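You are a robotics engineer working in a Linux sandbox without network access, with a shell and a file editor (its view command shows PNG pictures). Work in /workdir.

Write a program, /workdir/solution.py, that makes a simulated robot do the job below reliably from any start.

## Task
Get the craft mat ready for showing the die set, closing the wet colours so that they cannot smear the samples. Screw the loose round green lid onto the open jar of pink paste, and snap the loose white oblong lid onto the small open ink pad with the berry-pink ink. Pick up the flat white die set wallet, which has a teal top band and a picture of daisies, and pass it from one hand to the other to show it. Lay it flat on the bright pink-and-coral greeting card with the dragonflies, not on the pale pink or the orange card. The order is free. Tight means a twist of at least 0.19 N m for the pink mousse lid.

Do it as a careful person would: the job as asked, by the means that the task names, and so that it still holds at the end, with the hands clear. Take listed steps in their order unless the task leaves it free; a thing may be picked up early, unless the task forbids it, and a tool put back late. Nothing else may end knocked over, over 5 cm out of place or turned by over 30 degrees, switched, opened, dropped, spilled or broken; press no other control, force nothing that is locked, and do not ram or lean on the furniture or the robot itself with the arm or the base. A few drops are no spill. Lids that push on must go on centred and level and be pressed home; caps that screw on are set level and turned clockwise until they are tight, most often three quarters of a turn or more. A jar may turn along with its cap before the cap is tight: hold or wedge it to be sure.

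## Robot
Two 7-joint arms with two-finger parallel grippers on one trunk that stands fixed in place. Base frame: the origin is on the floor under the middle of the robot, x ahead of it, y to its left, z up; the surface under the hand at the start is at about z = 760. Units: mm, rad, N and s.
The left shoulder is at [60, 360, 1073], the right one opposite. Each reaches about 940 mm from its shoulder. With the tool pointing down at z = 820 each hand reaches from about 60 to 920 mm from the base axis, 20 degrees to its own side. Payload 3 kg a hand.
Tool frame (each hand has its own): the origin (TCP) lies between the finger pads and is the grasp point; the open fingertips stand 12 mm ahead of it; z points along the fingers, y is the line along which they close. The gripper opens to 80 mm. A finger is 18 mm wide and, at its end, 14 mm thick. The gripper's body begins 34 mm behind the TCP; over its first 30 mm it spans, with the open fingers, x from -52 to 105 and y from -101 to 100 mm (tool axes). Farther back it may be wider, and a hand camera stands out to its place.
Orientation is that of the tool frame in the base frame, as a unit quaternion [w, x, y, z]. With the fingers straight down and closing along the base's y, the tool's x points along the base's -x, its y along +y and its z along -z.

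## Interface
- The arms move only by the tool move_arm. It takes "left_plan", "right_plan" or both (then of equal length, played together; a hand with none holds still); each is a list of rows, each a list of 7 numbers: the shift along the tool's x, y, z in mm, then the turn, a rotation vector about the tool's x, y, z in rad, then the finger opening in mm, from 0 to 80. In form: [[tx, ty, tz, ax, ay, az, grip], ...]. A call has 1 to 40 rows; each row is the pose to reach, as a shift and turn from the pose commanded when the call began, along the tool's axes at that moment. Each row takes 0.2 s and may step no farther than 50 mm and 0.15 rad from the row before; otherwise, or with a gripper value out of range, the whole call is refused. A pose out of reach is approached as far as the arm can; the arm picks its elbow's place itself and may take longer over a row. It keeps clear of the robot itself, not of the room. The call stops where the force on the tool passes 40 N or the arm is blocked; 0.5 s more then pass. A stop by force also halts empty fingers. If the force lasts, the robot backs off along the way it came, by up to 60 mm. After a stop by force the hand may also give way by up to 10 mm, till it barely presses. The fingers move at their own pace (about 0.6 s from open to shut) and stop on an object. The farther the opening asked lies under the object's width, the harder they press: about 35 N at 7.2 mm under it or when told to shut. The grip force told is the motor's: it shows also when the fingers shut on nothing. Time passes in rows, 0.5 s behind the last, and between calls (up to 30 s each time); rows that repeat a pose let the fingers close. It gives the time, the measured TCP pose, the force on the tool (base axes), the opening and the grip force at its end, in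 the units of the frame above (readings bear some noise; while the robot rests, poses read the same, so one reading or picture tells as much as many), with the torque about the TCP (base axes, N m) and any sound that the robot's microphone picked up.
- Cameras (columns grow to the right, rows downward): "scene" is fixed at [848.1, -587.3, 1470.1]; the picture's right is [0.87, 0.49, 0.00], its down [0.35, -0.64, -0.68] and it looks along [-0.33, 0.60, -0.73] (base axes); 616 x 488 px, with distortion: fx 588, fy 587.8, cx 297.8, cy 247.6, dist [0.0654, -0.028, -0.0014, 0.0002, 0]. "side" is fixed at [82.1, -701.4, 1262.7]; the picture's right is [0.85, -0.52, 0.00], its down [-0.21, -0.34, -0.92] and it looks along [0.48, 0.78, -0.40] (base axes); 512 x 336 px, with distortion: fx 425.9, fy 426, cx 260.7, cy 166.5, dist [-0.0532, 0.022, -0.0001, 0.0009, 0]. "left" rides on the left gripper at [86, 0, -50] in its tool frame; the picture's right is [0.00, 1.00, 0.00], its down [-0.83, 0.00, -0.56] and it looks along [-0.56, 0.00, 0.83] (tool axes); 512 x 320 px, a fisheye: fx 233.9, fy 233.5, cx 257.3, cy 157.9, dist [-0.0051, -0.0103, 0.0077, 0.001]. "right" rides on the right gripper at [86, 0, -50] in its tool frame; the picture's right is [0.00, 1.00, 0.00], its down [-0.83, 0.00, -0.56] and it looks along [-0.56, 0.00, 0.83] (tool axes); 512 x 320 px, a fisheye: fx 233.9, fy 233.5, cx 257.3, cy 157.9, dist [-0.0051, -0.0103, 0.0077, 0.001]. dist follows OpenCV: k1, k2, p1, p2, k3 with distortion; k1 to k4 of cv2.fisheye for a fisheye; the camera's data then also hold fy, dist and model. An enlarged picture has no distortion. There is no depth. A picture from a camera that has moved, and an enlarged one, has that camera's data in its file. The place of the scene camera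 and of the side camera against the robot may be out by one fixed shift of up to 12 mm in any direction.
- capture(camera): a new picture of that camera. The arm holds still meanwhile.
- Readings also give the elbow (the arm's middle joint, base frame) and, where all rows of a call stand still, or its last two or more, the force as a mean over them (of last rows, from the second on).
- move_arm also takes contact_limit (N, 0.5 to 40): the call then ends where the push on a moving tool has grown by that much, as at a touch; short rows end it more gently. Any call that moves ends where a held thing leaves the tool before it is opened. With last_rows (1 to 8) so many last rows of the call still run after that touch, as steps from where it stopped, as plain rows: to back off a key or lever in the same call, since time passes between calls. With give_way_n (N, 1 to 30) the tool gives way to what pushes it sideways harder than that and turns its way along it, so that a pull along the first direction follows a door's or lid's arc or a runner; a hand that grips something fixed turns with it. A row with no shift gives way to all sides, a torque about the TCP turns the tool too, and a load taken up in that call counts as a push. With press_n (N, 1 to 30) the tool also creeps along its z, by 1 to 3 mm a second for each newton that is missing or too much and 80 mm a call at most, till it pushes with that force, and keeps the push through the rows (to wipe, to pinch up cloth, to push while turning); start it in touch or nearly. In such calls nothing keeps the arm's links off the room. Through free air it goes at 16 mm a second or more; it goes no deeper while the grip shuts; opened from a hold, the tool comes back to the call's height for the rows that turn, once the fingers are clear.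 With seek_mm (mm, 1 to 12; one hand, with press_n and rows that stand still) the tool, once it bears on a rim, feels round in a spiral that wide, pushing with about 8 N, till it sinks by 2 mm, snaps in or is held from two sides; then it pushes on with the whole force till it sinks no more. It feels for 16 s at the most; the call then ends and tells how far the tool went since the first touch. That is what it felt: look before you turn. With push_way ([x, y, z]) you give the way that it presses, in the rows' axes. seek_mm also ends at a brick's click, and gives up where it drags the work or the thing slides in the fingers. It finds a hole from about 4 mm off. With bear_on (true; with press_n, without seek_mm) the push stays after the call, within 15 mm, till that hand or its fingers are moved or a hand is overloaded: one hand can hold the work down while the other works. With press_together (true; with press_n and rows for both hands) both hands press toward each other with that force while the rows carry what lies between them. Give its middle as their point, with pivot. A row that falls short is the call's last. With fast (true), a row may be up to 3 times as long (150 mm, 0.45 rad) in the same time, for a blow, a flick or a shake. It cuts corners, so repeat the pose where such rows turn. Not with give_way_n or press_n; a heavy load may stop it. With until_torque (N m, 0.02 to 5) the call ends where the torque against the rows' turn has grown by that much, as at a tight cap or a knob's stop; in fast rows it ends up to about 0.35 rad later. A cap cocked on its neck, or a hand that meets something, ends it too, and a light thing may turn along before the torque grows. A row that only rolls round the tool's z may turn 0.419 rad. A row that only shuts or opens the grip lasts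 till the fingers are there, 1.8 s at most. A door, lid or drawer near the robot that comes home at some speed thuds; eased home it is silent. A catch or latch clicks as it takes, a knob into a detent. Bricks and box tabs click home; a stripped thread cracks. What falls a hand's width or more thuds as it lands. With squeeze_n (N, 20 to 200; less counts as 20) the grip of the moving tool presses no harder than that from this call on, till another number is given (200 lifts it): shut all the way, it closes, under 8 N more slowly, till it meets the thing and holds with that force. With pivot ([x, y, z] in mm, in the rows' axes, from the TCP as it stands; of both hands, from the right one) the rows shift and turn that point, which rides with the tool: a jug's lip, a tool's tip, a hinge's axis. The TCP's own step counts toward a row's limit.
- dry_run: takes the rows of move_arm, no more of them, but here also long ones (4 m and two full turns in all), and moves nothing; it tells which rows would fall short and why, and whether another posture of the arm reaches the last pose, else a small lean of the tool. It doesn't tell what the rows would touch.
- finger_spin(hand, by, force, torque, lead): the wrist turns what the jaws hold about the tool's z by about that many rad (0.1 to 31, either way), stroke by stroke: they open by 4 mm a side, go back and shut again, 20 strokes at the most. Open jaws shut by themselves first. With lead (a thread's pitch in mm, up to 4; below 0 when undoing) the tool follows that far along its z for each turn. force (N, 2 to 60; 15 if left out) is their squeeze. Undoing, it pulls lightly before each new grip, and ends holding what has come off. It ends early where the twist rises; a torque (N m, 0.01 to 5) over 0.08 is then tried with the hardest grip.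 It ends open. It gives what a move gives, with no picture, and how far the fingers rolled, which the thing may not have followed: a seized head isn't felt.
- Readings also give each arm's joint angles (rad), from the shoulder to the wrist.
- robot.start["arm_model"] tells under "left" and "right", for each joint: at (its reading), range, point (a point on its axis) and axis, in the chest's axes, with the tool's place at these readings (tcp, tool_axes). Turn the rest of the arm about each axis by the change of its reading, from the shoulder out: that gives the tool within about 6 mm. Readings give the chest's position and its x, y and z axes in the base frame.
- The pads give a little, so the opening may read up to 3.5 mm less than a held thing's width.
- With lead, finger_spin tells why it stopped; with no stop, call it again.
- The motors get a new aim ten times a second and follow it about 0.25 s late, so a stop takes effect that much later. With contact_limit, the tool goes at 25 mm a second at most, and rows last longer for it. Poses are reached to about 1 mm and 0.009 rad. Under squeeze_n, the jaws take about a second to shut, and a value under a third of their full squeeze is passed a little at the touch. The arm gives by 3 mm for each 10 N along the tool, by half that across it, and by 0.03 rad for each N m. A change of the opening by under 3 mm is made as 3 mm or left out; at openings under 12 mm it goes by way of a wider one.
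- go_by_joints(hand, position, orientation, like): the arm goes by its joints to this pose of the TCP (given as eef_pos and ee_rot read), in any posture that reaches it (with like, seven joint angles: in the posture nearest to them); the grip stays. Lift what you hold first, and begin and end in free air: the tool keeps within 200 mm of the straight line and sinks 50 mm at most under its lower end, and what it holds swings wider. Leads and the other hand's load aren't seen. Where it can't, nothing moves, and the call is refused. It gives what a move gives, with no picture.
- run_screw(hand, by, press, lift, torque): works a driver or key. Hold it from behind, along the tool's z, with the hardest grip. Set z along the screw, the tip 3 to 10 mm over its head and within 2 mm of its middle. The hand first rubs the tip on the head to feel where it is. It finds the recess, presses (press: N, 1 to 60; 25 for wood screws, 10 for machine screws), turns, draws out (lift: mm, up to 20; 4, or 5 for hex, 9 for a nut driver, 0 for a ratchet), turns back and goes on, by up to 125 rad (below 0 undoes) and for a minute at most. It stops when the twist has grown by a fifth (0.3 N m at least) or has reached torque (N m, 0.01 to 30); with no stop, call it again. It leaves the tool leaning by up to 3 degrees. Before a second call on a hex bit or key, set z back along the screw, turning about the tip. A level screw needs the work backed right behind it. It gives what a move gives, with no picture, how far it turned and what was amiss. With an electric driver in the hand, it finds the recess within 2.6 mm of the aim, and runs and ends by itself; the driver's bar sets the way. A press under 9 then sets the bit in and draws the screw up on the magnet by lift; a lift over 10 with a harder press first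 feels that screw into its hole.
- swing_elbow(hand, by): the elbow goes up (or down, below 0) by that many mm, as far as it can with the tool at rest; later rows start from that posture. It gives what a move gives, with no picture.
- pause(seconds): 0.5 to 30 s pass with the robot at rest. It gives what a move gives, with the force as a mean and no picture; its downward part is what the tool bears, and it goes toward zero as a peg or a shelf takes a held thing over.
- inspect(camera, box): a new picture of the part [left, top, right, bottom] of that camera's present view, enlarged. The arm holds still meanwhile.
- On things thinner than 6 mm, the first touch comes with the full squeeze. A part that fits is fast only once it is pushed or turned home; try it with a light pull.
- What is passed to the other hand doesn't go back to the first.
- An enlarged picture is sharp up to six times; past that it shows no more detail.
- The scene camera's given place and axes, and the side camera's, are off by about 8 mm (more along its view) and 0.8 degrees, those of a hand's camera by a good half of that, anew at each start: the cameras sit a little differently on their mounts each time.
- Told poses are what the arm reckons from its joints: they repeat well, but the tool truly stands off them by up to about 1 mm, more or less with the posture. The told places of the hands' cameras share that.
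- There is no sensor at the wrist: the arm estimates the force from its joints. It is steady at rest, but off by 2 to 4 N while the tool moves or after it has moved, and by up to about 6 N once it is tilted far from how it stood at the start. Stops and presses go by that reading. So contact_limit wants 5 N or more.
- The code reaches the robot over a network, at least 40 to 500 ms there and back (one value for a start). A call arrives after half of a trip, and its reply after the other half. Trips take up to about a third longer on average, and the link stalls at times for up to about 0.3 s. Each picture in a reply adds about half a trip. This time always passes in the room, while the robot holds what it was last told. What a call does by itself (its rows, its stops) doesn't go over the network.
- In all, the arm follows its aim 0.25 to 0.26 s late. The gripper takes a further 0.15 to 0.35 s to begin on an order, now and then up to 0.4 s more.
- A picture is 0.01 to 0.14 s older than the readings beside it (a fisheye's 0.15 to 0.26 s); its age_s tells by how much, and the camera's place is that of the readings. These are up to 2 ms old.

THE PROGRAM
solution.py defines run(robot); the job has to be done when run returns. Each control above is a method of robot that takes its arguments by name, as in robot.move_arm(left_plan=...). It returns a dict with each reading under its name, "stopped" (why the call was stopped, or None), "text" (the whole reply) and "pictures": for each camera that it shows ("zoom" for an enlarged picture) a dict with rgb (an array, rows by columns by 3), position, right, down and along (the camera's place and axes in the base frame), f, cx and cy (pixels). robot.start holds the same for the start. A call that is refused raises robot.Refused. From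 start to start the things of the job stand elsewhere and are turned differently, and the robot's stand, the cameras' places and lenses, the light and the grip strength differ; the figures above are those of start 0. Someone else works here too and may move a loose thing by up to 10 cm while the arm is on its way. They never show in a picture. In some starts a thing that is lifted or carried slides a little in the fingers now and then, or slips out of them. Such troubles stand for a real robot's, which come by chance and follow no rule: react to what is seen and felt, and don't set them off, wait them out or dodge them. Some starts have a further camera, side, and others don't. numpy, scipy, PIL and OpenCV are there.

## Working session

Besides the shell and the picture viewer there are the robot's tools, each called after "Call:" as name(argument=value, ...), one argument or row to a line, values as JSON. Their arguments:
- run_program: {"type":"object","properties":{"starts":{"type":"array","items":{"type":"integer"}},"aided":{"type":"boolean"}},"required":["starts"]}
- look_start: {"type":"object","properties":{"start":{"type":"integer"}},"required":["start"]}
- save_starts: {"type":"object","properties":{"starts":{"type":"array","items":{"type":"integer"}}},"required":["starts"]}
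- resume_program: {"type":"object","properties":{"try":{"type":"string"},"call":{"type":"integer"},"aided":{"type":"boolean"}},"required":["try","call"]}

Start 0 reads:
time: 0.0
left_eef_pos: [592.8, 127.3, 1046.3]
left_ee_rot: [0.0, 0.0, 1.0, 0.0]
left_force: [0.0, 0.0, 0.0]
left_wrist_torque: [0.0, 0.0, 0.0]
left_grip_width: 80.0
left_finger_force: 0.0
left_joint angles: [0.333, 0.124, 0.082, 1.977, -0.012, 1.04, 0.421]
left_elbow: [172.0, 313.9, 1377.0]
right_eef_pos: [482.8, -268.6, 1003.9]
right_ee_rot: [0.0, 0.0, 1.0, 0.0]
right_force: [0.0, 0.0, 0.0]
right_wrist_torque: [0.0, 0.0, 0.0]
right_grip_width: 80.0
right_finger_force: 0.1
right_joint angles: [0.117, -0.257, 0.096, 2.539, 0.033, 0.857, 0.188]
right_elbow: [58.1, -352.2, 1398.9]
chest position: [-0.1, -0.1, 1073.1]
chest axes: [[1.0, -0.0002, 0.0], [0.0002, 1.0, 0.0], [0.0, 0.0, 1.0]]
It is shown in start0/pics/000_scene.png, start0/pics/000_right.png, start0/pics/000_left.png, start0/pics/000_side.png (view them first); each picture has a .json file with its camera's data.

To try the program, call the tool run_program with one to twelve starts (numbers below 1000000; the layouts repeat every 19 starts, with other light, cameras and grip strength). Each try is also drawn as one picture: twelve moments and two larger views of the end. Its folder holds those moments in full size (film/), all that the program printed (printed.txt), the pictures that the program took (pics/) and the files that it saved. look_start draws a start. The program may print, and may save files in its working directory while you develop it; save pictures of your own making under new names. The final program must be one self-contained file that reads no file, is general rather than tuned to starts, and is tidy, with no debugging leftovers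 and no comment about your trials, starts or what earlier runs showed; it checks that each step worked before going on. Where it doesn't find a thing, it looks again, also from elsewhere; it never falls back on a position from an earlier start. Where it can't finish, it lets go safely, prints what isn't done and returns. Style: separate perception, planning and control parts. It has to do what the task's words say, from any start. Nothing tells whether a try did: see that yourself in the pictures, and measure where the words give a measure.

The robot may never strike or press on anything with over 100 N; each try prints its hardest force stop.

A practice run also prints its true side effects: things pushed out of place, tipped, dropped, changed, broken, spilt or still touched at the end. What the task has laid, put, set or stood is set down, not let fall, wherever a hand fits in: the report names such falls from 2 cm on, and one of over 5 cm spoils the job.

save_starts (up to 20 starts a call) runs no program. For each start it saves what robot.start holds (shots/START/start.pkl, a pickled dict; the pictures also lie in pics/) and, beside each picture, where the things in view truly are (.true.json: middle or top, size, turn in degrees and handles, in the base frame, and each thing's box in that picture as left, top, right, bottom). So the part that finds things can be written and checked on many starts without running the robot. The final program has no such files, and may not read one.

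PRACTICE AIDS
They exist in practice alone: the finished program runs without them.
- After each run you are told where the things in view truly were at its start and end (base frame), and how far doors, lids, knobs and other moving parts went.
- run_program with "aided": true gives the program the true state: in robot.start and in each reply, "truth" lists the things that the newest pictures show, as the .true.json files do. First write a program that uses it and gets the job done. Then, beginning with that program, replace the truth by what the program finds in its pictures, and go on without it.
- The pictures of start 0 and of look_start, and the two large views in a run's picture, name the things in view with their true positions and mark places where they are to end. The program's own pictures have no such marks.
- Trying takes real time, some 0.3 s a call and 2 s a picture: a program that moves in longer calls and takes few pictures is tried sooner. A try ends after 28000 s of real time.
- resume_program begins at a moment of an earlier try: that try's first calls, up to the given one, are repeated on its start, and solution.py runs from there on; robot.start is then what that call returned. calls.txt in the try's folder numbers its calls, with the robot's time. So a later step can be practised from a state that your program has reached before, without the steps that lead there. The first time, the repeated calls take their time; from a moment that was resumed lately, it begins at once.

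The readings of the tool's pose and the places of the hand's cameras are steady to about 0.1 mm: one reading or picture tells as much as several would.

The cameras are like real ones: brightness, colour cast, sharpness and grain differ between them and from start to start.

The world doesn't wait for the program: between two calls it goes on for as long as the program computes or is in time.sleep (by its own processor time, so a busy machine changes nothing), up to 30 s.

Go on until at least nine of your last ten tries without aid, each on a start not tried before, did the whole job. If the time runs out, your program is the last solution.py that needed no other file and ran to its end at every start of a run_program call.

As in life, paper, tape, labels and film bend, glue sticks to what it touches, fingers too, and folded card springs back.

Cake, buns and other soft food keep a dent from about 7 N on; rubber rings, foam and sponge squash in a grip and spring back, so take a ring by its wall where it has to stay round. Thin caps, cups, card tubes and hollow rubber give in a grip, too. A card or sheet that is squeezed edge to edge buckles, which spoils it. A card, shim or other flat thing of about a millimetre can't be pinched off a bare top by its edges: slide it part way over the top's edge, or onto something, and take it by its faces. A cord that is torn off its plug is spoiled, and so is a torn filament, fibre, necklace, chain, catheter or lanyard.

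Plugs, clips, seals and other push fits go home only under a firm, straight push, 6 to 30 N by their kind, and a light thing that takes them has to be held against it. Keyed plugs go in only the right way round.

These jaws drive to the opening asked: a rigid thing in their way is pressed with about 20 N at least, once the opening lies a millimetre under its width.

```bash
cd /workdir; ls -laR . | head -60; nproc; free -g; python3 -c "import sys, cv2, numpy, scipy; print(sys.version, cv2.__version__, numpy.__version__, scipy.__version__)"; cat start0/pics/*.json
```

```text
.:
total 16
drwxr-xr-x  4 agent agent 4096 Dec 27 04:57 .
drwxr-xr-x 22 root  root  4096 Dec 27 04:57 ..
drwxr-xr-x  2 agent agent 4096 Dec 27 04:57 pics
drwxr-xr-x  3 agent agent 4096 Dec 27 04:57 start0

./pics:
total 8
drwxr-xr-x 2 agent agent 4096 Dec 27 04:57 .
drwxr-xr-x 4 agent agent 4096 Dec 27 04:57 ..

./start0:
total 12
drwxr-xr-x 3 agent agent 4096 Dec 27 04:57 .
drwxr-xr-x 4 agent agent 4096 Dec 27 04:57 ..
drwxr-xr-x 2 agent agent 4096 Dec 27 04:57 pics

./start0/pics:
total 1360
drwxr-xr-x 2 agent agent   4096 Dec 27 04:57 .
drwxr-xr-x 3 agent agent   4096 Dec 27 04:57 ..
-rw-r--r-- 1 agent agent    266 Jan  1  1970 000_left.json
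-rw-r--r-- 1 agent agent 279566 Jan  1  1970 000_left.png
-rw-r--r-- 1 agent agent    270 Jan  1  1970 000_right.json
-rw-r--r-- 1 agent agent 273017 Jan  1  1970 000_right.png
-rw-r--r-- 1 agent agent    273 Jan  1  1970 000_scene.json
-rw-r--r-- 1 agent agent 524206 Jan  1  1970 000_scene.png
-rw-r--r-- 1 agent agent    273 Jan  1  1970 000_side.json
-rw-r--r-- 1 agent agent 286248 Jan  1  1970 000_side.png
2
               total        used        free      shared  buff/cache   available
Mem:               3           0           3           0           0           3
Swap:              0           0           0
3.13.15 (main, Aug  5 2026, 12:25:43) [GCC 15.3.0] 4.12.0 2.3.5 1.16.1
{"position": [507.1, 126.3, 1097.6], "right": [0.0004, 1.0, 0.0004], "down": [0.8263, -0.0005, 0.5632], "along": [0.5632, 0.0, -0.8263], "f": 233.9, "cx": 257.3, "cy": 157.9, "fy": 233.5, "dist": [-0.0051, -0.0103, 0.0077, 0.001], "model": "fisheye", "age_s": 0.171}{"position": [396.1, -269.4, 1053.0], "right": [0.0004, 1.0, 0.0002], "down": [0.8257, -0.0005, 0.5641], "along": [0.5641, -0.0001, -0.8257], "f": 233.9, "cx": 257.3, "cy": 157.9, "fy": 233.5, "dist": [-0.0051, -0.0103, 0.0077, 0.001], "model": "fisheye", "age_s": 0.19}{"position": [848.1, -587.3, 1470.1], "right": [0.874, 0.4859, 0.0], "down": [0.3544, -0.6375, -0.6841], "along": [-0.3324, 0.5979, -0.7294], "f": 588.0, "cx": 297.8, "cy": 247.6, "fy": 587.8, "dist": [0.0654, -0.028, -0.0014, 0.0002, 0], "model": "radial", "age_s": 0.098}{"position": [82.1, -701.4, 1262.7], "right": [0.8517, -0.524, 0.0], "down": [-0.2106, -0.3424, -0.9157], "along": [0.4798, 0.7799, -0.4019], "f": 425.9, "cx": 260.7, "cy": 166.5, "fy": 426.0, "dist": [-0.0532, 0.022, -0.0001, 0.0009, 0], "model": "radial", "age_s": 0.098}
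```

View /workdir/start0/pics/000_scene.png

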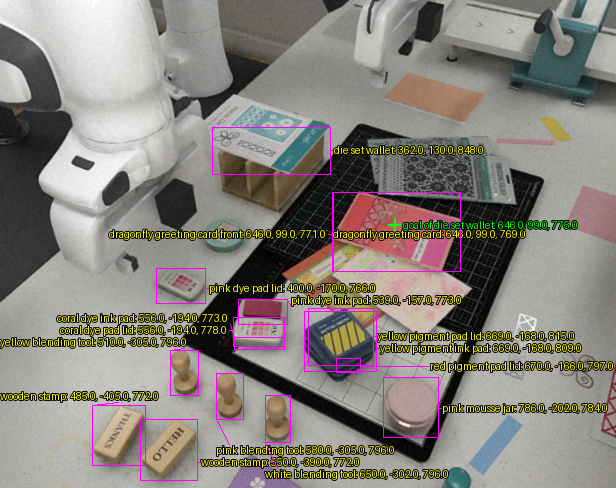

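View /workdir/start0/pics/000_right.png

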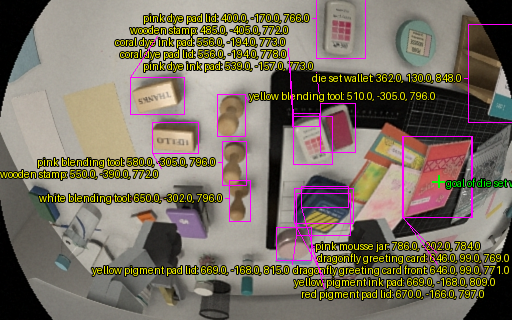

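View /workdir/start0/pics/000_left.png

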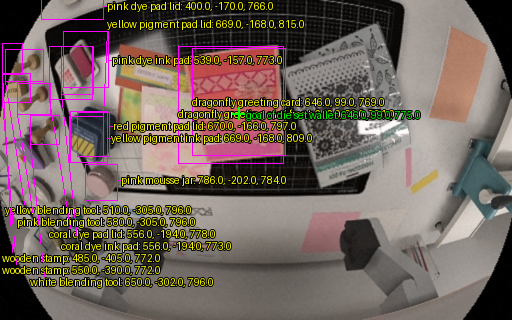

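View /workdir/start0/pics/000_side.png

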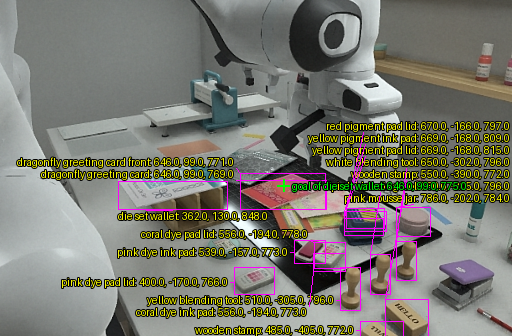

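Call:
save_starts(
  starts=[0,1,2,3,4,5,6,7,8,9,10,11,12,13,14,15,16,17,18],
)

```text
shots/0: start.pkl, pics/000_scene.true.json, pics/000_right.true.json, pics/000_left.true.json, pics/000_side.true.json
shots/1: start.pkl, pics/000_scene.true.json, pics/000_right.true.json, pics/000_left.true.json, pics/000_side.true.json
shots/2: start.pkl, pics/000_scene.true.json, pics/000_right.true.json, pics/000_left.true.json, pics/000_side.true.json
shots/3: start.pkl, pics/000_scene.true.json, pics/000_right.true.json, pics/000_left.true.json, pics/000_side.true.json
shots/4: start.pkl, pics/000_scene.true.json, pics/000_right.true.json, pics/000_left.true.json, pics/000_side.true.json
shots/5: start.pkl, pics/000_scene.true.json, pics/000_right.true.json, pics/000_left.true.json, pics/000_side.true.json
shots/6: start.pkl, pics/000_scene.true.json, pics/000_right.true.json, pics/000_left.true.json, pics/000_side.true.json
shots/7: start.pkl, pics/000_scene.true.json, pics/000_right.true.json, pics/000_left.true.json, pics/000_side.true.json
shots/8: start.pkl, pics/000_scene.true.json, pics/000_right.true.json, pics/000_left.true.json, pics/000_side.true.json
shots/9: start.pkl, pics/000_scene.true.json, pics/000_right.true.json, pics/000_left.true.json, pics/000_side.true.json
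shots/10: start.pkl, pics/000_scene.true.json, pics/000_right.true.json, pics/000_left.true.json, pics/000_side.true.json
shots/11: start.pkl, pics/000_scene.true.json, pics/000_right.true.json, pics/000_left.true.json, pics/000_side.true.json
shots/12: start.pkl, pics/000_scene.true.json, pics/000_right.true.json, pics/000_left.true.json, pics/000_side.true.json
shots/13: start.pkl, pics/000_scene.true.json, pics/000_right.true.json, pics/000_left.true.json, pics/000_side.true.json
shots/14: start.pkl, pics/000_scene.true.json, pics/000_right.true.json, pics/000_left.true.json, pics/000_side.true.json
shots/15: start.pkl, pics/000_scene.true.json, pics/000_right.true.json, pics/000_left.true.json, pics/000_side.true.json
shots/16: start.pkl, pics/000_scene.true.json, pics/000_right.true.json, pics/000_left.true.json, pics/000_side.true.json
shots/17: start.pkl, pics/000_scene.true.json, pics/000_right.true.json, pics/000_left.true.json, pics/000_side.true.json
shots/18: start.pkl, pics/000_scene.true.json, pics/000_right.true.json, pics/000_left.true.json, pics/000_side.true.json
```

```bash
cd /workdir; ls shots/0 shots/0/pics; cat shots/0/pics/000_scene.true.json; echo; cat shots/0/pics/000_right.true.json; echo; python3 -c "
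import pickle
s=pickle.load(open('shots/0/start.pkl','rb'))
for k,v in s.items():
    if k=='pictures':
        for c,p in v.items(): print(c,{a:(b.shape if hasattr(b,'shape') and a=='rgb' else b) for a,b in p.items()})
    else: print(k,':',v)
"
```

```text
shots/0:
pics
start.pkl

shots/0/pics:
000_left.json
000_left.png
000_left.true.json
000_right.json
000_right.png
000_right.true.json
000_scene.json
000_scene.png
000_scene.true.json
000_side.json
000_side.png
000_side.true.json
{"time_s": 0.0, "things": [{"name": "pink mousse jar", "centre": [786.0, -202.0, 784.0], "size": [66.0, 66.0, 36.0], "yaw": 152.0, "tilt": 0, "foot_top_z": [766.0, 802.0], "box": [383, 377, 438, 437]}, {"name": "pink dye ink pad", "centre": [539.0, -157.0, 773.0], "size": [39.0, 67.0, 13.0], "yaw": -66.0, "tilt": 0, "foot_top_z": [766.0, 779.0], "box": [238, 299, 287, 324]}, {"name": "die set wallet", "centre": [362.0, 130.0, 848.0], "size": [150.0, 205.0, 1.0], "yaw": -90.0, "tilt": 0, "foot_top_z": [847.0, 848.0], "box": [212, 127, 330, 174]}, {"name": "dragonfly greeting card", "centre": [646.0, 99.0, 769.0], "size": [133.0, 181.0, 1.0], "yaw": -85.0, "tilt": 3, "foot_top_z": [766.0, 773.0], "box": [333, 192, 460, 271]}, {"name": "yellow blending tool", "centre": [510.0, -305.0, 796.0], "size": [32.0, 32.0, 73.0], "yaw": -90.0, "tilt": 0, "foot_top_z": [760.0, 833.0], "box": [170, 350, 198, 395]}, {"name": "pink blending tool", "centre": [580.0, -305.0, 796.0], "size": [32.0, 32.0, 73.0], "yaw": -90.0, "tilt": 0, "foot_top_z": [760.0, 833.0], "box": [216, 373, 243, 419]}, {"name": "coral dye pad lid", "centre": [556.0, -194.0, 778.0], "size": [39.0, 68.0, 12.0], "yaw": -66.0, "tilt": 0, "foot_top_z": [772.0, 784.0], "box": [233, 317, 284, 346]}, {"name": "coral dye ink pad", "centre": [556.0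, -194.0, 773.0], "size": [39.0, 67.0, 13.0], "yaw": -66.0, "tilt": 0, "foot_top_z": [766.0, 779.0], "box": [234, 337, 284, 349]}, {"name": "wooden stamp", "centre": [485.0, -405.0, 772.0], "size": [62.0, 34.0, 25.0], "yaw": -82.0, "tilt": 0, "foot_top_z": [760.0, 785.0], "box": [92, 405, 145, 465]}, {"name": "pink dye pad lid", "centre": [400.0, -170.0, 766.0], "size": [39.0, 68.0, 12.0], "yaw": -90.0, "tilt": 0, "foot_top_z": [760.0, 772.0], "box": [156, 268, 205, 303]}, {"name": "wooden stamp", "centre": [550.0, -390.0, 772.0], "size": [62.0, 34.0, 25.0], "yaw": -96.0, "tilt": 0, "foot_top_z": [760.0, 785.0], "box": [140, 419, 197, 480]}, {"name": "white blending tool", "centre": [650.0, -302.0, 796.0], "size": [32.0, 32.0, 73.0], "yaw": -90.0, "tilt": 0, "foot_top_z": [760.0, 833.0], "box": [265, 395, 290, 442]}, {"name": "dragonfly greeting card front", "centre": [646.0, 99.0, 771.0], "handles": [[653.0, 33.0, 774.0]], "moves": "turns", "axis": [-1.0, -0.09, 0.0], "pivot": [640.0, 165.0, 767.0], "now": -0.0, "shut_open": [0.0, 178.0], "box": [332, 192, 460, 271]}, {"name": "yellow pigment pad lid", "centre": [669.0, -168.0, 815.0], "size": [65.0, 65.0, 10.0], "yaw": -119.0, "tilt": 0, "foot_top_z": [810.0, 820.0], "box": [308, 308, 373, 365]}, {"name": "yellow pigment ink pad", "centre": [669.0, -168.0, 809.0], "size": [75.0, 75.0, 14.0], "yaw": -119.0, "tilt": 0, "foot_top_z": [802.0, 816.0], "box": [304, 311, 376, 371]}, {"name": "red pigment pad lid", "centre": [670.0, -166.0, 797.0], "size": [65.0, 65.0, 10.0], "yaw": -114.0, "tilt": 0, "foot_top_z": [792.0, 802.0], "box": [336, 358, 360, 372]}]}
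{"time_s": 0.0, "things": [{"name": "pink mousse jar", "centre": [786.0, -202.0, 784.0], "size": [66.0, 66.0, 36.0], "yaw": 152.0, "tilt": 0, "foot_top_z": [766.0, 802.0], "box": [276, 227, 311, 260]}, {"name": "pink dye ink pad", "centre": [539.0, -157.0, 773.0], "size": [39.0, 67.0, 13.0], "yaw": -66.0, "tilt": 0, "foot_top_z": [766.0, 779.0], "box": [320, 103, 355, 152]}, {"name": "die set wallet", "centre": [362.0, 130.0, 848.0], "size": [150.0, 205.0, 1.0], "yaw": -90.0, "tilt": 0, "foot_top_z": [847.0, 848.0], "box": [468, 24, 520, 122]}, {"name": "dragonfly greeting card", "centre": [646.0, 99.0, 769.0], "size": [133.0, 181.0, 1.0], "yaw": -85.0, "tilt": 3, "foot_top_z": [766.0, 773.0], "box": [402, 136, 471, 217]}, {"name": "yellow blending tool", "centre": [510.0, -305.0, 796.0], "size": [32.0, 32.0, 73.0], "yaw": -90.0, "tilt": 0, "foot_top_z": [760.0, 833.0], "box": [217, 94, 245, 136]}, {"name": "pink blending tool", "centre": [580.0, -305.0, 796.0], "size": [32.0, 32.0, 73.0], "yaw": -90.0, "tilt": 0, "foot_top_z": [760.0, 833.0], "box": [222, 141, 246, 185]}, {"name": "coral dye pad lid", "centre": [556.0, -194.0, 778.0], "size": [39.0, 68.0, 12.0], "yaw": -66.0, "tilt": 0, "foot_top_z": [772.0, 784.0], "box": [293, 116, 332, 164]}, {"name": "coral dye ink pad", "centre": [556.0, -194.0, 773.0], "size": [39.0, 67.0, 13.0], "yaw": -66.0, "tilt": 0, "foot_top_z": [766.0, 779.0], "box": [292, 113, 319, 126]}, {"name": "wooden stamp", "centre": [485.0, -405.0, 772.0], "size": [62.0, 34.0, 25.0], "yaw": -82.0, "tilt": 0, "foot_top_z": [760.0, 785.0], "box": [130, 77, 184, 114]}, {"name": "pink dye pad lid", "centre": [400.0, -170.0, 766.0], "size": [39.0, 68.0, 12.0], "yaw": -90.0, "tilt": 0, "foot_top_z": [760.0, 772.0], "box": [316, -2, 365, 58]}, {"name": "wooden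 stamp", "centre": [550.0, -390.0, 772.0], "size": [62.0, 34.0, 25.0], "yaw": -96.0, "tilt": 0, "foot_top_z": [760.0, 785.0], "box": [152, 122, 198, 153]}, {"name": "white blending tool", "centre": [650.0, -302.0, 796.0], "size": [32.0, 32.0, 73.0], "yaw": -90.0, "tilt": 0, "foot_top_z": [760.0, 833.0], "box": [229, 180, 250, 221]}, {"name": "dragonfly greeting card front", "centre": [646.0, 99.0, 771.0], "handles": [[653.0, 33.0, 774.0]], "moves": "turns", "axis": [-1.0, -0.09, 0.0], "pivot": [640.0, 165.0, 767.0], "now": -0.0, "shut_open": [0.0, 178.0], "box": [403, 136, 472, 217]}, {"name": "yellow pigment pad lid", "centre": [669.0, -168.0, 815.0], "size": [65.0, 65.0, 10.0], "yaw": -119.0, "tilt": 0, "foot_top_z": [810.0, 820.0], "box": [296, 193, 350, 235]}, {"name": "yellow pigment ink pad", "centre": [669.0, -168.0, 809.0], "size": [75.0, 75.0, 14.0], "yaw": -119.0, "tilt": 0, "foot_top_z": [802.0, 816.0], "box": [294, 188, 353, 223]}, {"name": "red pigment pad lid", "centre": [670.0, -166.0, 797.0], "size": [65.0, 65.0, 10.0], "yaw": -114.0, "tilt": 0, "foot_top_z": [792.0, 802.0], "box": [301, 186, 348, 207]}]}
stopped : None
text : time: 0.0
left_eef_pos: [592.8, 127.3, 1046.3]
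left_ee_rot: [0.0, 0.0, 1.0, 0.0]
left_force: [0.0, 0.0, 0.0]
left_wrist_torque: [0.0, 0.0, 0.0]
left_grip_width: 80.0
left_finger_force: 0.0
left_joint angles: [0.333, 0.124, 0.082, 1.977, -0.012, 1.04, 0.421]
left_elbow: [172.0, 313.9, 1377.0]
right_eef_pos: [482.8, -268.6, 1003.9]
right_ee_rot: [0.0, 0.0, 1.0, 0.0]
right_force: [0.0, 0.0, 0.0]
right_wrist_torque: [0.0, 0.0, 0.0]
right_grip_width: 80.0
right_finger_force: 0.1
right_joint angles: [0.117, -0.257, 0.096, 2.539, 0.033, 0.857, 0.188]
right_elbow: [58.1, -352.2, 1398.9]
chest position: [-0.1, -0.1, 1073.1]
chest axes: [[1.0, -0.0002, 0.0], [0.0002, 1.0, 0.0], [0.0, 0.0, 1.0]]
time : 0.0
left_eef_pos : [592.8, 127.3, 1046.3]
left_ee_rot : [0.0, 0.0, 1.0, 0.0]
left_force : [0.0, 0.0, 0.0]
left_wrist_torque : [0.0, 0.0, 0.0]
left_grip_width : 80.0
left_finger_force : 0.0
left_joint angles : [0.333, 0.124, 0.082, 1.977, -0.012, 1.04, 0.421]
left_elbow : [172.0, 313.9, 1377.0]
right_eef_pos : [482.8, -268.6, 1003.9]
right_ee_rot : [0.0, 0.0, 1.0, 0.0]
right_force : [0.0, 0.0, 0.0]
right_wrist_torque : [0.0, 0.0, 0.0]
right_grip_width : 80.0
right_finger_force : 0.1
right_joint angles : [0.117, -0.257, 0.096, 2.539, 0.033, 0.857, 0.188]
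right_elbow : [58.1, -352.2, 1398.9]
chest position : [-0.1, -0.1, 1073.1]
chest axes : [[1.0, -0.0002, 0.0], [0.0002, 1.0, 0.0], [0.0, 0.0, 1.0]]
scene {'position': array([ 848.1, -587.3, 1470.1]), 'right': array([0.874 , 0.4859, 0.    ]), 'down': array([ 0.3544, -0.6375, -0.6841]), 'along': array([-0.3324,  0.5979, -0.7294]), 'f': 588.0, 'cx': 297.8, 'cy': 247.6, 'fy': 587.8, 'dist': array([ 0.0654, -0.028 , -0.0014,  0.0002,  0.    ]), 'model': 'radial', 'age_s': 0.098, 'rgb': (488, 616, 3)}
right {'position': array([ 396.1, -269.4, 1053. ]), 'right': array([4.e-04, 1.e+00, 2.e-04]), 'down': array([ 8.257e-01, -5.000e-04,  5.641e-01]), 'along': array([ 5.641e-01, -1.000e-04, -8.257e-01]), 'f': 233.9, 'cx': 257.3, 'cy': 157.9, 'fy': 233.5, 'dist': array([-0.0051, -0.0103,  0.0077,  0.001 ]), 'model': 'fisheye', 'age_s': 0.19, 'rgb': (320, 512, 3)}
left {'position': array([ 507.1,  126.3, 1097.6]), 'right': array([4.e-04, 1.e+00, 4.e-04]), 'down': array([ 8.263e-01, -5.000e-04,  5.632e-01]), 'along': array([ 0.5632,  0.    , -0.8263]), 'f': 233.9, 'cx': 257.3, 'cy': 157.9, 'fy': 233.5, 'dist': array([-0.0051, -0.0103,  0.0077,  0.001 ]), 'model': 'fisheye', 'age_s': 0.171, 'rgb': (320, 512, 3)}
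side {'position': array([  82.1, -701.4, 1262.7]), 'right': array([ 0.8517, -0.524 ,  0.    ]), 'down': array([-0.2106, -0.3424, -0.9157]), 'along': array([ 0.4798,  0.7799, -0.4019]), 'f': 425.9, 'cx': 260.7, 'cy': 166.5, 'fy': 426.0, 'dist': array([-0.0532,  0.022 , -0.0001,  0.0009,  0.    ]), 'model': 'radial', 'age_s': 0.098, 'rgb': (336, 512, 3)}
arm_model : {'left': {'at': [0.33283, 0.12322, 0.08203, 1.97798, -0.01187, 1.04109, 0.41975], 'range': [[-2.86234, 2.86234], [-1.72788, 1.72788], [-2.86234, 2.86234], [0.10472, 3.03687], [-2.86234, 2.86234], [-0.57596, 3.12414], [-3.64774, 2.07694]], 'point': [[60.0, 360.0, 0.0], [60.0, 360.0, 0.0], [96.7, 347.3, 313.6], [171.6, 314.3, 303.5], [512.6, 163.0, 180.6], [512.6, 163.0, 180.6], [592.9, 127.1, 73.5]], 'axis': [[0.0, 0.0, -1.0], [0.3267, 0.9451, 0.0], [-0.1161, 0.0401, -0.9924], [0.4024, 0.9154, -0.0101], [-0.7878, 0.3519, 0.5055], [0.4079, 0.913, 0.0002], [0.0001, -0.0003, 1.0]], 'slides': [False, False, False, False, False, False, False], 'tcp': [592.9, 127.2, -26.5], 'tool_axes': [[-1.0, 0.0004, 0.0001], [0.0004, 1.0, 0.0003], [-0.0001, 0.0003, -1.0]]}, 'right': {'at': [0.11606, -0.25709, 0.09634, 2.53963, 0.03246, 0.85731, 0.18832], 'range': [[-2.86234, 2.86234], [-1.72788, 1.72788], [-2.86234, 2.86234], [0.10472, 3.03687], [-2.86234, 2.86234], [-0.57596, 3.12414], [-3.64774, 2.07694]], 'point': [[60.0, -360.0, 0.0], [60.0, -360.0, 0.0], [-19.8, -369.3, 305.6], [58.2, -352.2, 326.5], [396.0, -285.1, 137.8], [396.0, -285.1, 137.8], [482.6, -268.7, 30.9]], 'axis': [[0.0, 0.0, 1.0], [-0.1159, 0.9933, 0.0], [-0.2525, -0.0295, 0.9671], [-0.2078, 0.9779, -0.0245], [0.7432, 0.1416, -0.6539], [-0.1871, 0.9823, 0.0], [0.0008, 0.0002, -1.0]], 'slides': [False, False, False, False, False, False, False], 'tcp': [482.6, -268.6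, -69.1], 'tool_axes': [[-1.0, 0.0002, -0.0008], [0.0002, 1.0, 0.0002], [0.0008, 0.0002, -1.0]]}}
```

```bash
cd /workdir; cat > /workdir/tools_list.py <<'E'
import json,glob,pickle,sys
for s in range(19):
    st=pickle.load(open(f'shots/{s}/start.pkl','rb'))
    T={}
    for f in glob.glob(f'shots/{s}/pics/*.true.json'):
        for t in json.load(open(f))['things']:
            T[t['name']]=t
    print('==',s,list(st['pictures']),st['left_eef_pos'],st['right_eef_pos'],st['chest position'], st['pictures']['scene']['position'], st['pictures']['scene']['rgb'].shape, st['pictures']['scene']['f'], st['pictures']['left']['f'])
    for n,t in sorted(T.items()):
        if any(k in n for k in ['mousse','pink dye','wallet','dragonfly greeting card','coral dye pad lid']) and 'front' not in n:
            print('   ',n,t['centre'],t.get('size'),t.get('yaw'),t.get('tilt'),t.get('foot_top_z'))
    if s==1: print(sorted(T))
E
python3 tools_list.py
python3 -c "
import cv2,numpy as np
for k in range(5):
    ims=[cv2.resize(cv2.imread(f'shots/{s}/pics/000_scene.png'),(800,634),interpolation=cv2.INTER_CUBIC) for s in range(4*k,min(4*k+4,19))]
    while len(ims)<4: ims.append(ims[0]*0)
    cv2.imwrite(f'pics/m{k}.png',np.vstack([np.hstack(ims[:2]),np.hstack(ims[2:])]))
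"
```

```text
== 0 ['scene', 'right', 'left', 'side'] [592.8, 127.3, 1046.3] [482.8, -268.6, 1003.9] [-0.1, -0.1, 1073.1] [ 848.1 -587.3 1470.1] (488, 616, 3) 588.0 233.9
    coral dye pad lid [556.0, -194.0, 778.0] [39.0, 68.0, 12.0] -66.0 0 [772.0, 784.0]
    die set wallet [362.0, 130.0, 848.0] [150.0, 205.0, 1.0] -90.0 0 [847.0, 848.0]
    dragonfly greeting card [646.0, 99.0, 769.0] [133.0, 181.0, 1.0] -85.0 3 [766.0, 773.0]
    pink dye ink pad [539.0, -157.0, 773.0] [39.0, 67.0, 13.0] -66.0 0 [766.0, 779.0]
    pink dye pad lid [400.0, -170.0, 766.0] [39.0, 68.0, 12.0] -90.0 0 [760.0, 772.0]
    pink mousse jar [786.0, -202.0, 784.0] [66.0, 66.0, 36.0] 152.0 0 [766.0, 802.0]
== 1 ['scene', 'right', 'left', 'side'] [540.1, 191.3, 1063.0] [449.3, -736.2, 1057.4] [0.1, -0.1, 1073.0] [  973.7 -1158.1  1791.5] (488, 616, 3) 658.1 233.9
    die set wallet [412.0, 180.0, 848.0] [150.0, 205.0, 1.0] -90.0 0 [847.0, 848.0]
    die wallet cover [412.0, 180.0, 850.0] None None None None
    dragonfly greeting card [696.0, 149.0, 769.0] [133.0, 181.0, 1.0] -85.0 3 [766.0, 773.0]
    pink dye ink pad [589.0, -107.0, 773.0] [39.0, 67.0, 13.0] -66.0 0 [766.0, 779.0]
    pink mousse jar [831.0, -167.0, 784.0] [66.0, 66.0, 36.0] 65.0 0 [766.0, 802.0]
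    pink mousse lid [450.0, 0.0, 767.0] [67.0, 67.0, 14.0] -90.0 0 [760.0, 773.0]
['blue cleaning cloth', 'die set wallet', 'die wallet cover', 'dragonfly greeting card', 'dragonfly greeting card front', 'flower embossing folder', 'flower folder flap', 'glass craft mat', 'leaf folder flap', 'orange card flap', 'pink dye ink pad', 'pink mousse jar', 'pink mousse lid', 'white card blank', 'white card blank front', 'wooden card rack']
== 2 ['scene', 'right', 'left', 'side'] [641.2, 182.7, 982.9] [610.1, -309.0, 1061.3] [-0.2, 0.2, 1072.8] [ 232.  -703.7 1396.2] (488, 616, 3) 551.2 233.9
    die set wallet [362.0, 130.0, 848.0] [150.0, 205.0, 1.0] -90.0 0 [847.0, 848.0]
    dragonfly greeting card [646.0, 99.0, 769.0] [133.0, 181.0, 1.0] -85.0 3 [766.0, 773.0]
    pink dye ink pad [539.0, -157.0, 773.0] [39.0, 67.0, 13.0] -66.0 0 [766.0, 779.0]
    pink mousse jar [783.0, -204.0, 784.0] [66.0, 66.0, 36.0] -113.0 0 [766.0, 802.0]
== 3 ['scene', 'right', 'left', 'side'] [672.5, 166.4, 1014.1] [486.9, -320.0, 1034.6] [0.2, -0.1, 1072.9] [ 910.1 -306.  1600.2] (488, 616, 3) 464.8 233.9
    die set wallet [362.0, 130.0, 848.0] [150.0, 205.0, 1.0] -90.0 0 [847.0, 848.0]
    dragonfly greeting card [646.0, 99.0, 769.0] [133.0, 181.0, 1.0] -85.0 3 [766.0, 773.0]
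    pink dye ink pad [539.0, -157.0, 773.0] [39.0, 67.0, 13.0] -66.0 0 [766.0, 779.0]
    pink mousse jar [771.0, -224.0, 784.0] [66.0, 66.0, 36.0] 90.0 0 [766.0, 802.0]
== 4 ['scene', 'right', 'left', 'side'] [495.3, 188.5, 1012.6] [592.3, -185.0, 1066.4] [0.1, -0.1, 1073.0] [ 200.8 -597.  1346.3] (488, 616, 3) 565.9 233.9
    coral dye pad lid [606.0, -144.0, 778.0] [39.0, 68.0, 12.0] -66.0 0 [772.0, 784.0]
    die set wallet [412.0, 180.0, 848.0] [150.0, 205.0, 1.0] -90.0 0 [847.0, 848.0]
    die wallet cover [412.0, 180.0, 850.0] None None None None
    dragonfly greeting card [696.0, 149.0, 769.0] [133.0, 181.0, 1.0] -85.0 3 [766.0, 773.0]
    pink dye ink pad [589.0, -107.0, 773.0] [39.0, 67.0, 13.0] -66.0 0 [766.0, 779.0]
    pink mousse jar [832.0, -103.0, 784.0] [66.0, 66.0, 36.0] 1.0 0 [766.0, 802.0]
    pink mousse lid [450.0, 0.0, 767.0] [67.0, 67.0, 14.0] -90.0 0 [760.0, 773.0]
== 5 ['scene', 'right', 'left', 'side'] [567.4, 144.9, 1064.8] [335.5, -677.1, 1021.8] [-0.2, 0.3, 1073.1] [ 884.6  496.5 1385. ] (488, 616, 3) 545.3 233.9
    die set wallet [412.0, 130.0, 848.0] [150.0, 205.0, 1.0] -90.0 0 [847.0, 848.0]
    die wallet cover [412.0, 130.0, 850.0] None None None None
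    dragonfly greeting card [696.0, 99.0, 769.0] [133.0, 181.0, 1.0] -85.0 3 [766.0, 773.0]
    pink dye ink pad [589.0, -157.0, 773.0] [39.0, 67.0, 13.0] -66.0 0 [766.0, 779.0]
    pink mousse jar [825.0, -208.0, 784.0] [66.0, 66.0, 36.0] 16.0 0 [766.0, 802.0]
== 6 ['scene', 'right', 'left', 'side'] [487.1, 236.5, 998.2] [595.0, -141.2, 1034.3] [0.0, 0.1, 1073.0] [ 869.7  583.3 1516.8] (488, 616, 3) 605.8 233.9
    coral dye pad lid [606.0, -94.0, 778.0] [39.0, 68.0, 12.0] -66.0 0 [772.0, 784.0]
    die set wallet [413.0, 230.0, 848.0] [150.0, 205.0, 1.0] -90.0 0 [847.0, 848.0]
    die wallet cover [413.0, 230.0, 850.0] None None None None
    dragonfly greeting card [697.0, 199.0, 769.0] [133.0, 181.0, 1.0] -85.0 3 [766.0, 773.0]
    pink dye ink pad [589.0, -57.0, 773.0] [39.0, 67.0, 13.0] -66.0 0 [766.0, 779.0]
    pink mousse jar [832.0, -60.0, 784.0] [66.0, 66.0, 36.0] -138.0 0 [766.0, 802.0]
== 7 ['scene', 'right', 'left', 'side'] [541.0, 163.6, 1061.9] [545.7, -250.8, 1003.1] [0.0, 0.1, 1072.8] [ 980.8 -240.4 1614.1] (488, 616, 3) 461.6 233.9
    coral dye pad lid [606.0, -144.0, 778.0] [39.0, 68.0, 12.0] -66.0 0 [772.0, 784.0]
    die set wallet [412.0, 180.0, 848.0] [150.0, 205.0, 1.0] -90.0 0 [847.0, 848.0]
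    die wallet cover [412.0, 180.0, 850.0] None None None None
    dragonfly greeting card [696.0, 149.0, 769.0] [133.0, 181.0, 1.0] -85.0 3 [766.0, 773.0]
    pink dye ink pad [589.0, -107.0, 773.0] [39.0, 67.0, 13.0] -66.0 0 [766.0, 779.0]
    pink dye pad lid [450.0, -120.0, 766.0] [39.0, 68.0, 12.0] -90.0 0 [760.0, 772.0]
    pink mousse jar [832.0, -172.0, 784.0] [66.0, 66.0, 36.0] -16.0 0 [766.0, 802.0]
== 8 ['scene', 'right', 'left', 'side'] [620.5, 283.1, 994.1] [506.4, -253.6, 1015.0] [0.1, 0.1, 1072.9] [ 750.2 -608.2 1427.9] (488, 616, 3) 521.0 233.9
    die set wallet [412.0, 180.0, 848.0] [150.0, 205.0, 1.0] -90.0 0 [847.0, 848.0]
    die wallet cover [412.0, 180.0, 850.0] None None None None
    dragonfly greeting card [696.0, 149.0, 769.0] [133.0, 181.0, 1.0] -85.0 3 [766.0, 773.0]
    pink dye ink pad [589.0, -107.0, 773.0] [39.0, 67.0, 13.0] -66.0 0 [766.0, 779.0]
    pink mousse jar [853.0, -82.0, 784.0] [66.0, 66.0, 36.0] -99.0 0 [766.0, 802.0]
== 9 ['scene', 'right', 'left', 'side'] [536.7, 175.1, 1075.5] [547.8, -281.0, 1040.6] [0.1, 0.1, 1073.0] [1007.8  481.2 1877. ] (488, 616, 3) 658.1 233.9
    coral dye pad lid [606.0, -144.0, 778.0] [39.0, 68.0, 12.0] -66.0 0 [772.0, 784.0]
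    die set wallet [412.0, 180.0, 848.0] [150.0, 205.0, 1.0] -90.0 0 [847.0, 848.0]
    die wallet cover [412.0, 180.0, 850.0] None None None None
    dragonfly greeting card [696.0, 149.0, 769.0] [133.0, 181.0, 1.0] -85.0 3 [766.0, 773.0]
    pink dye ink pad [589.0, -107.0, 773.0] [39.0, 67.0, 13.0] -66.0 0 [766.0, 779.0]
    pink dye pad lid [450.0, -120.0, 766.0] [39.0, 68.0, 12.0] -90.0 0 [760.0, 772.0]
    pink mousse jar [836.0, -92.0, 784.0] [66.0, 66.0, 36.0] 30.0 0 [766.0, 802.0]
== 10 ['scene', 'right', 'left', 'side'] [551.9, 265.1, 1077.9] [481.7, -248.3, 1057.3] [-0.1, 0.1, 1073.0] [ 934.7 -493.9 1406.8] (488, 616, 3) 556.7 233.9
    coral dye pad lid [556.0, -144.0, 778.0] [39.0, 68.0, 12.0] -66.0 0 [772.0, 784.0]
    die set wallet [362.0, 180.0, 848.0] [150.0, 205.0, 1.0] -90.0 0 [847.0, 848.0]
    die wallet cover [362.0, 180.0, 850.0] None None None None
    dragonfly greeting card [646.0, 149.0, 769.0] [133.0, 181.0, 1.0] -85.0 3 [766.0, 773.0]
    pink dye ink pad [539.0, -107.0, 773.0] [39.0, 67.0, 13.0] -66.0 0 [766.0, 779.0]
    pink mousse jar [787.0, -90.0, 784.0] [66.0, 66.0, 36.0] 29.0 0 [766.0, 802.0]
== 11 ['scene', 'right', 'left', 'side'] [480.1, 222.5, 987.6] [590.6, -180.4, 1057.4] [0.1, -0.0, 1073.1] [ 963.9  487.  1519.7] (488, 616, 3) 585.1 233.9
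    coral dye pad lid [606.0, -94.0, 778.0] [39.0, 68.0, 12.0] -66.0 0 [772.0, 784.0]
    die set wallet [413.0, 230.0, 848.0] [150.0, 205.0, 1.0] -90.0 0 [847.0, 848.0]
    die wallet cover [413.0, 230.0, 850.0] None None None None
    dragonfly greeting card [697.0, 199.0, 769.0] [133.0, 181.0, 1.0] -85.0 3 [766.0, 773.0]
    pink dye ink pad [589.0, -57.0, 773.0] [39.0, 67.0, 13.0] -66.0 0 [766.0, 779.0]
    pink mousse jar [822.0, -119.0, 784.0] [66.0, 66.0, 36.0] 173.0 0 [766.0, 802.0]
    pink mousse lid [450.0, 50.0, 767.0] [67.0, 67.0, 14.0] -90.0 0 [760.0, 773.0]
== 12 ['scene', 'right', 'left', 'side'] [598.0, 277.0, 1071.6] [485.2, -260.9, 1000.9] [0.1, 0.0, 1072.9] [ 958.  -176.  1621.7] (488, 616, 3) 447.4 233.9
    coral dye pad lid [556.0, -144.0, 778.0] [39.0, 68.0, 12.0] -66.0 0 [772.0, 784.0]
    die set wallet [362.0, 180.0, 848.0] [150.0, 205.0, 1.0] -90.0 0 [847.0, 848.0]
    dragonfly greeting card [646.0, 149.0, 769.0] [133.0, 181.0, 1.0] -85.0 3 [766.0, 773.0]
    pink dye ink pad [539.0, -107.0, 773.0] [39.0, 67.0, 13.0] -66.0 0 [766.0, 779.0]
    pink dye pad lid [400.0, -120.0, 766.0] [39.0, 68.0, 12.0] -90.0 0 [760.0, 772.0]
    pink mousse jar [794.0, -164.0, 784.0] [66.0, 66.0, 36.0] 14.0 0 [766.0, 802.0]
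== 13 ['scene', 'right', 'left', 'side'] [547.3, 144.5, 999.5] [579.6, -315.4, 1022.1] [-0.1, 0.1, 1072.8] [ 922.1 -571.  1429. ] (488, 616, 3) 583.5 233.9
    coral dye pad lid [556.0, -194.0, 778.0] [39.0, 68.0, 12.0] -66.0 0 [772.0, 784.0]
    die set wallet [362.0, 130.0, 848.0] [150.0, 205.0, 1.0] -90.0 0 [847.0, 848.0]
    die wallet cover [362.0, 130.0, 850.0] None None None None
    dragonfly greeting card [646.0, 99.0, 769.0] [133.0, 181.0, 1.0] -85.0 3 [766.0, 773.0]
    pink dye ink pad [539.0, -157.0, 773.0] [39.0, 67.0, 13.0] -66.0 0 [766.0, 779.0]
    pink mousse jar [782.0, -194.0, 784.0] [66.0, 66.0, 36.0] -141.0 0 [766.0, 802.0]
== 14 ['scene', 'right', 'left', 'side'] [480.8, 235.6, 987.5] [530.1, -252.6, 1039.2] [0.0, 0.1, 1072.9] [1009.2  360.2 1528.3] (488, 616, 3) 615.5 233.9
    coral dye pad lid [606.0, -144.0, 778.0] [39.0, 68.0, 12.0] -66.0 0 [772.0, 784.0]
    die set wallet [412.0, 180.0, 848.0] [150.0, 205.0, 1.0] -90.0 0 [847.0, 848.0]
    die wallet cover [412.0, 180.0, 850.0] None None None None
    dragonfly greeting card [696.0, 149.0, 769.0] [133.0, 181.0, 1.0] -85.0 3 [766.0, 773.0]
    pink dye ink pad [589.0, -107.0, 773.0] [39.0, 67.0, 13.0] -66.0 0 [766.0, 779.0]
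    pink mousse jar [832.0, -170.0, 784.0] [66.0, 66.0, 36.0] 85.0 0 [766.0, 802.0]
== 15 ['scene', 'right', 'left', 'side'] [553.0, 293.9, 1062.7] [488.1, -180.1, 1012.8] [0.1, 0.1, 1073.1] [1066.1 -301.7 1540.9] (488, 616, 3) 495.2 233.9
    coral dye pad lid [656.0, -94.0, 778.0] [39.0, 68.0, 12.0] -66.0 0 [772.0, 784.0]
    die set wallet [462.0, 230.0, 848.0] [150.0, 205.0, 1.0] -90.0 0 [847.0, 848.0]
    die wallet cover [462.0, 230.0, 850.0] None None None None
    dragonfly greeting card [746.0, 199.0, 769.0] [133.0, 181.0, 1.0] -85.0 3 [766.0, 773.0]
    pink dye ink pad [639.0, -57.0, 773.0] [39.0, 67.0, 13.0] -66.0 0 [766.0, 779.0]
    pink dye pad lid [500.0, -70.0, 766.0] [39.0, 68.0, 12.0] -90.0 0 [760.0, 772.0]
    pink mousse jar [889.0, -105.0, 784.0] [66.0, 66.0, 36.0] 56.0 0 [766.0, 802.0]
    pink mousse lid [500.0, 50.0, 767.0] [67.0, 67.0, 14.0] -90.0 0 [760.0, 773.0]
== 16 ['scene', 'right', 'left', 'side'] [626.0, 215.3, 1063.8] [582.3, -258.4, 1019.2] [0.1, -0.1, 1073.1] [ 930.7 -252.1 1580.5] (488, 616, 3) 480.2 233.9
    coral dye pad lid [556.0, -144.0, 778.0] [39.0, 68.0, 12.0] -66.0 0 [772.0, 784.0]
    die set wallet [362.0, 180.0, 848.0] [150.0, 205.0, 1.0] -90.0 0 [847.0, 848.0]
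    dragonfly greeting card [646.0, 149.0, 769.0] [133.0, 181.0, 1.0] -85.0 3 [766.0, 773.0]
    pink dye ink pad [539.0, -107.0, 773.0] [39.0, 67.0, 13.0] -66.0 0 [766.0, 779.0]
    pink mousse jar [785.0, -106.0, 784.0] [66.0, 66.0, 36.0] 30.0 0 [766.0, 802.0]
== 17 ['scene', 'right', 'left', 'side'] [485.6, 201.0, 997.0] [514.8, -235.3, 985.9] [0.1, 0.0, 1073.0] [ 959.9 -183.5 1579.9] (488, 616, 3) 478.0 233.9
    coral dye pad lid [606.0, -144.0, 778.0] [39.0, 68.0, 12.0] -66.0 0 [772.0, 784.0]
    die set wallet [412.0, 180.0, 848.0] [150.0, 205.0, 1.0] -90.0 0 [847.0, 848.0]
    die wallet cover [412.0, 180.0, 850.0] None None None None
    dragonfly greeting card [696.0, 149.0, 769.0] [133.0, 181.0, 1.0] -85.0 3 [766.0, 773.0]
    pink dye ink pad [589.0, -107.0, 773.0] [39.0, 67.0, 13.0] -66.0 0 [766.0, 779.0]
    pink dye pad lid [450.0, -120.0, 766.0] [39.0, 68.0, 12.0] -90.0 0 [760.0, 772.0]
    pink mousse jar [819.0, -81.0, 784.0] [66.0, 66.0, 36.0] 3.0 0 [766.0, 802.0]
== 18 ['scene', 'right', 'left', 'side'] [523.4, 260.6, 1056.2] [580.7, -276.1, 1036.2] [-0.0, 0.1, 1072.9] [ 895.6  954.2 1505.6] (488, 616, 3) 658.1 233.9
    coral dye pad lid [606.0, -144.0, 778.0] [39.0, 68.0, 12.0] -66.0 0 [772.0, 784.0]
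    die set wallet [412.0, 180.0, 848.0] [150.0, 205.0, 1.0] -90.0 0 [847.0, 848.0]
    die wallet cover [412.0, 180.0, 850.0] None None None None
    dragonfly greeting card [696.0, 149.0, 769.0] [133.0, 181.0, 1.0] -85.0 3 [766.0, 773.0]
    pink dye ink pad [589.0, -107.0, 773.0] [39.0, 67.0, 13.0] -66.0 0 [766.0, 779.0]
    pink mousse jar [843.0, -102.0, 784.0] [66.0, 66.0, 36.0] -45.0 0 [766.0, 802.0]
```

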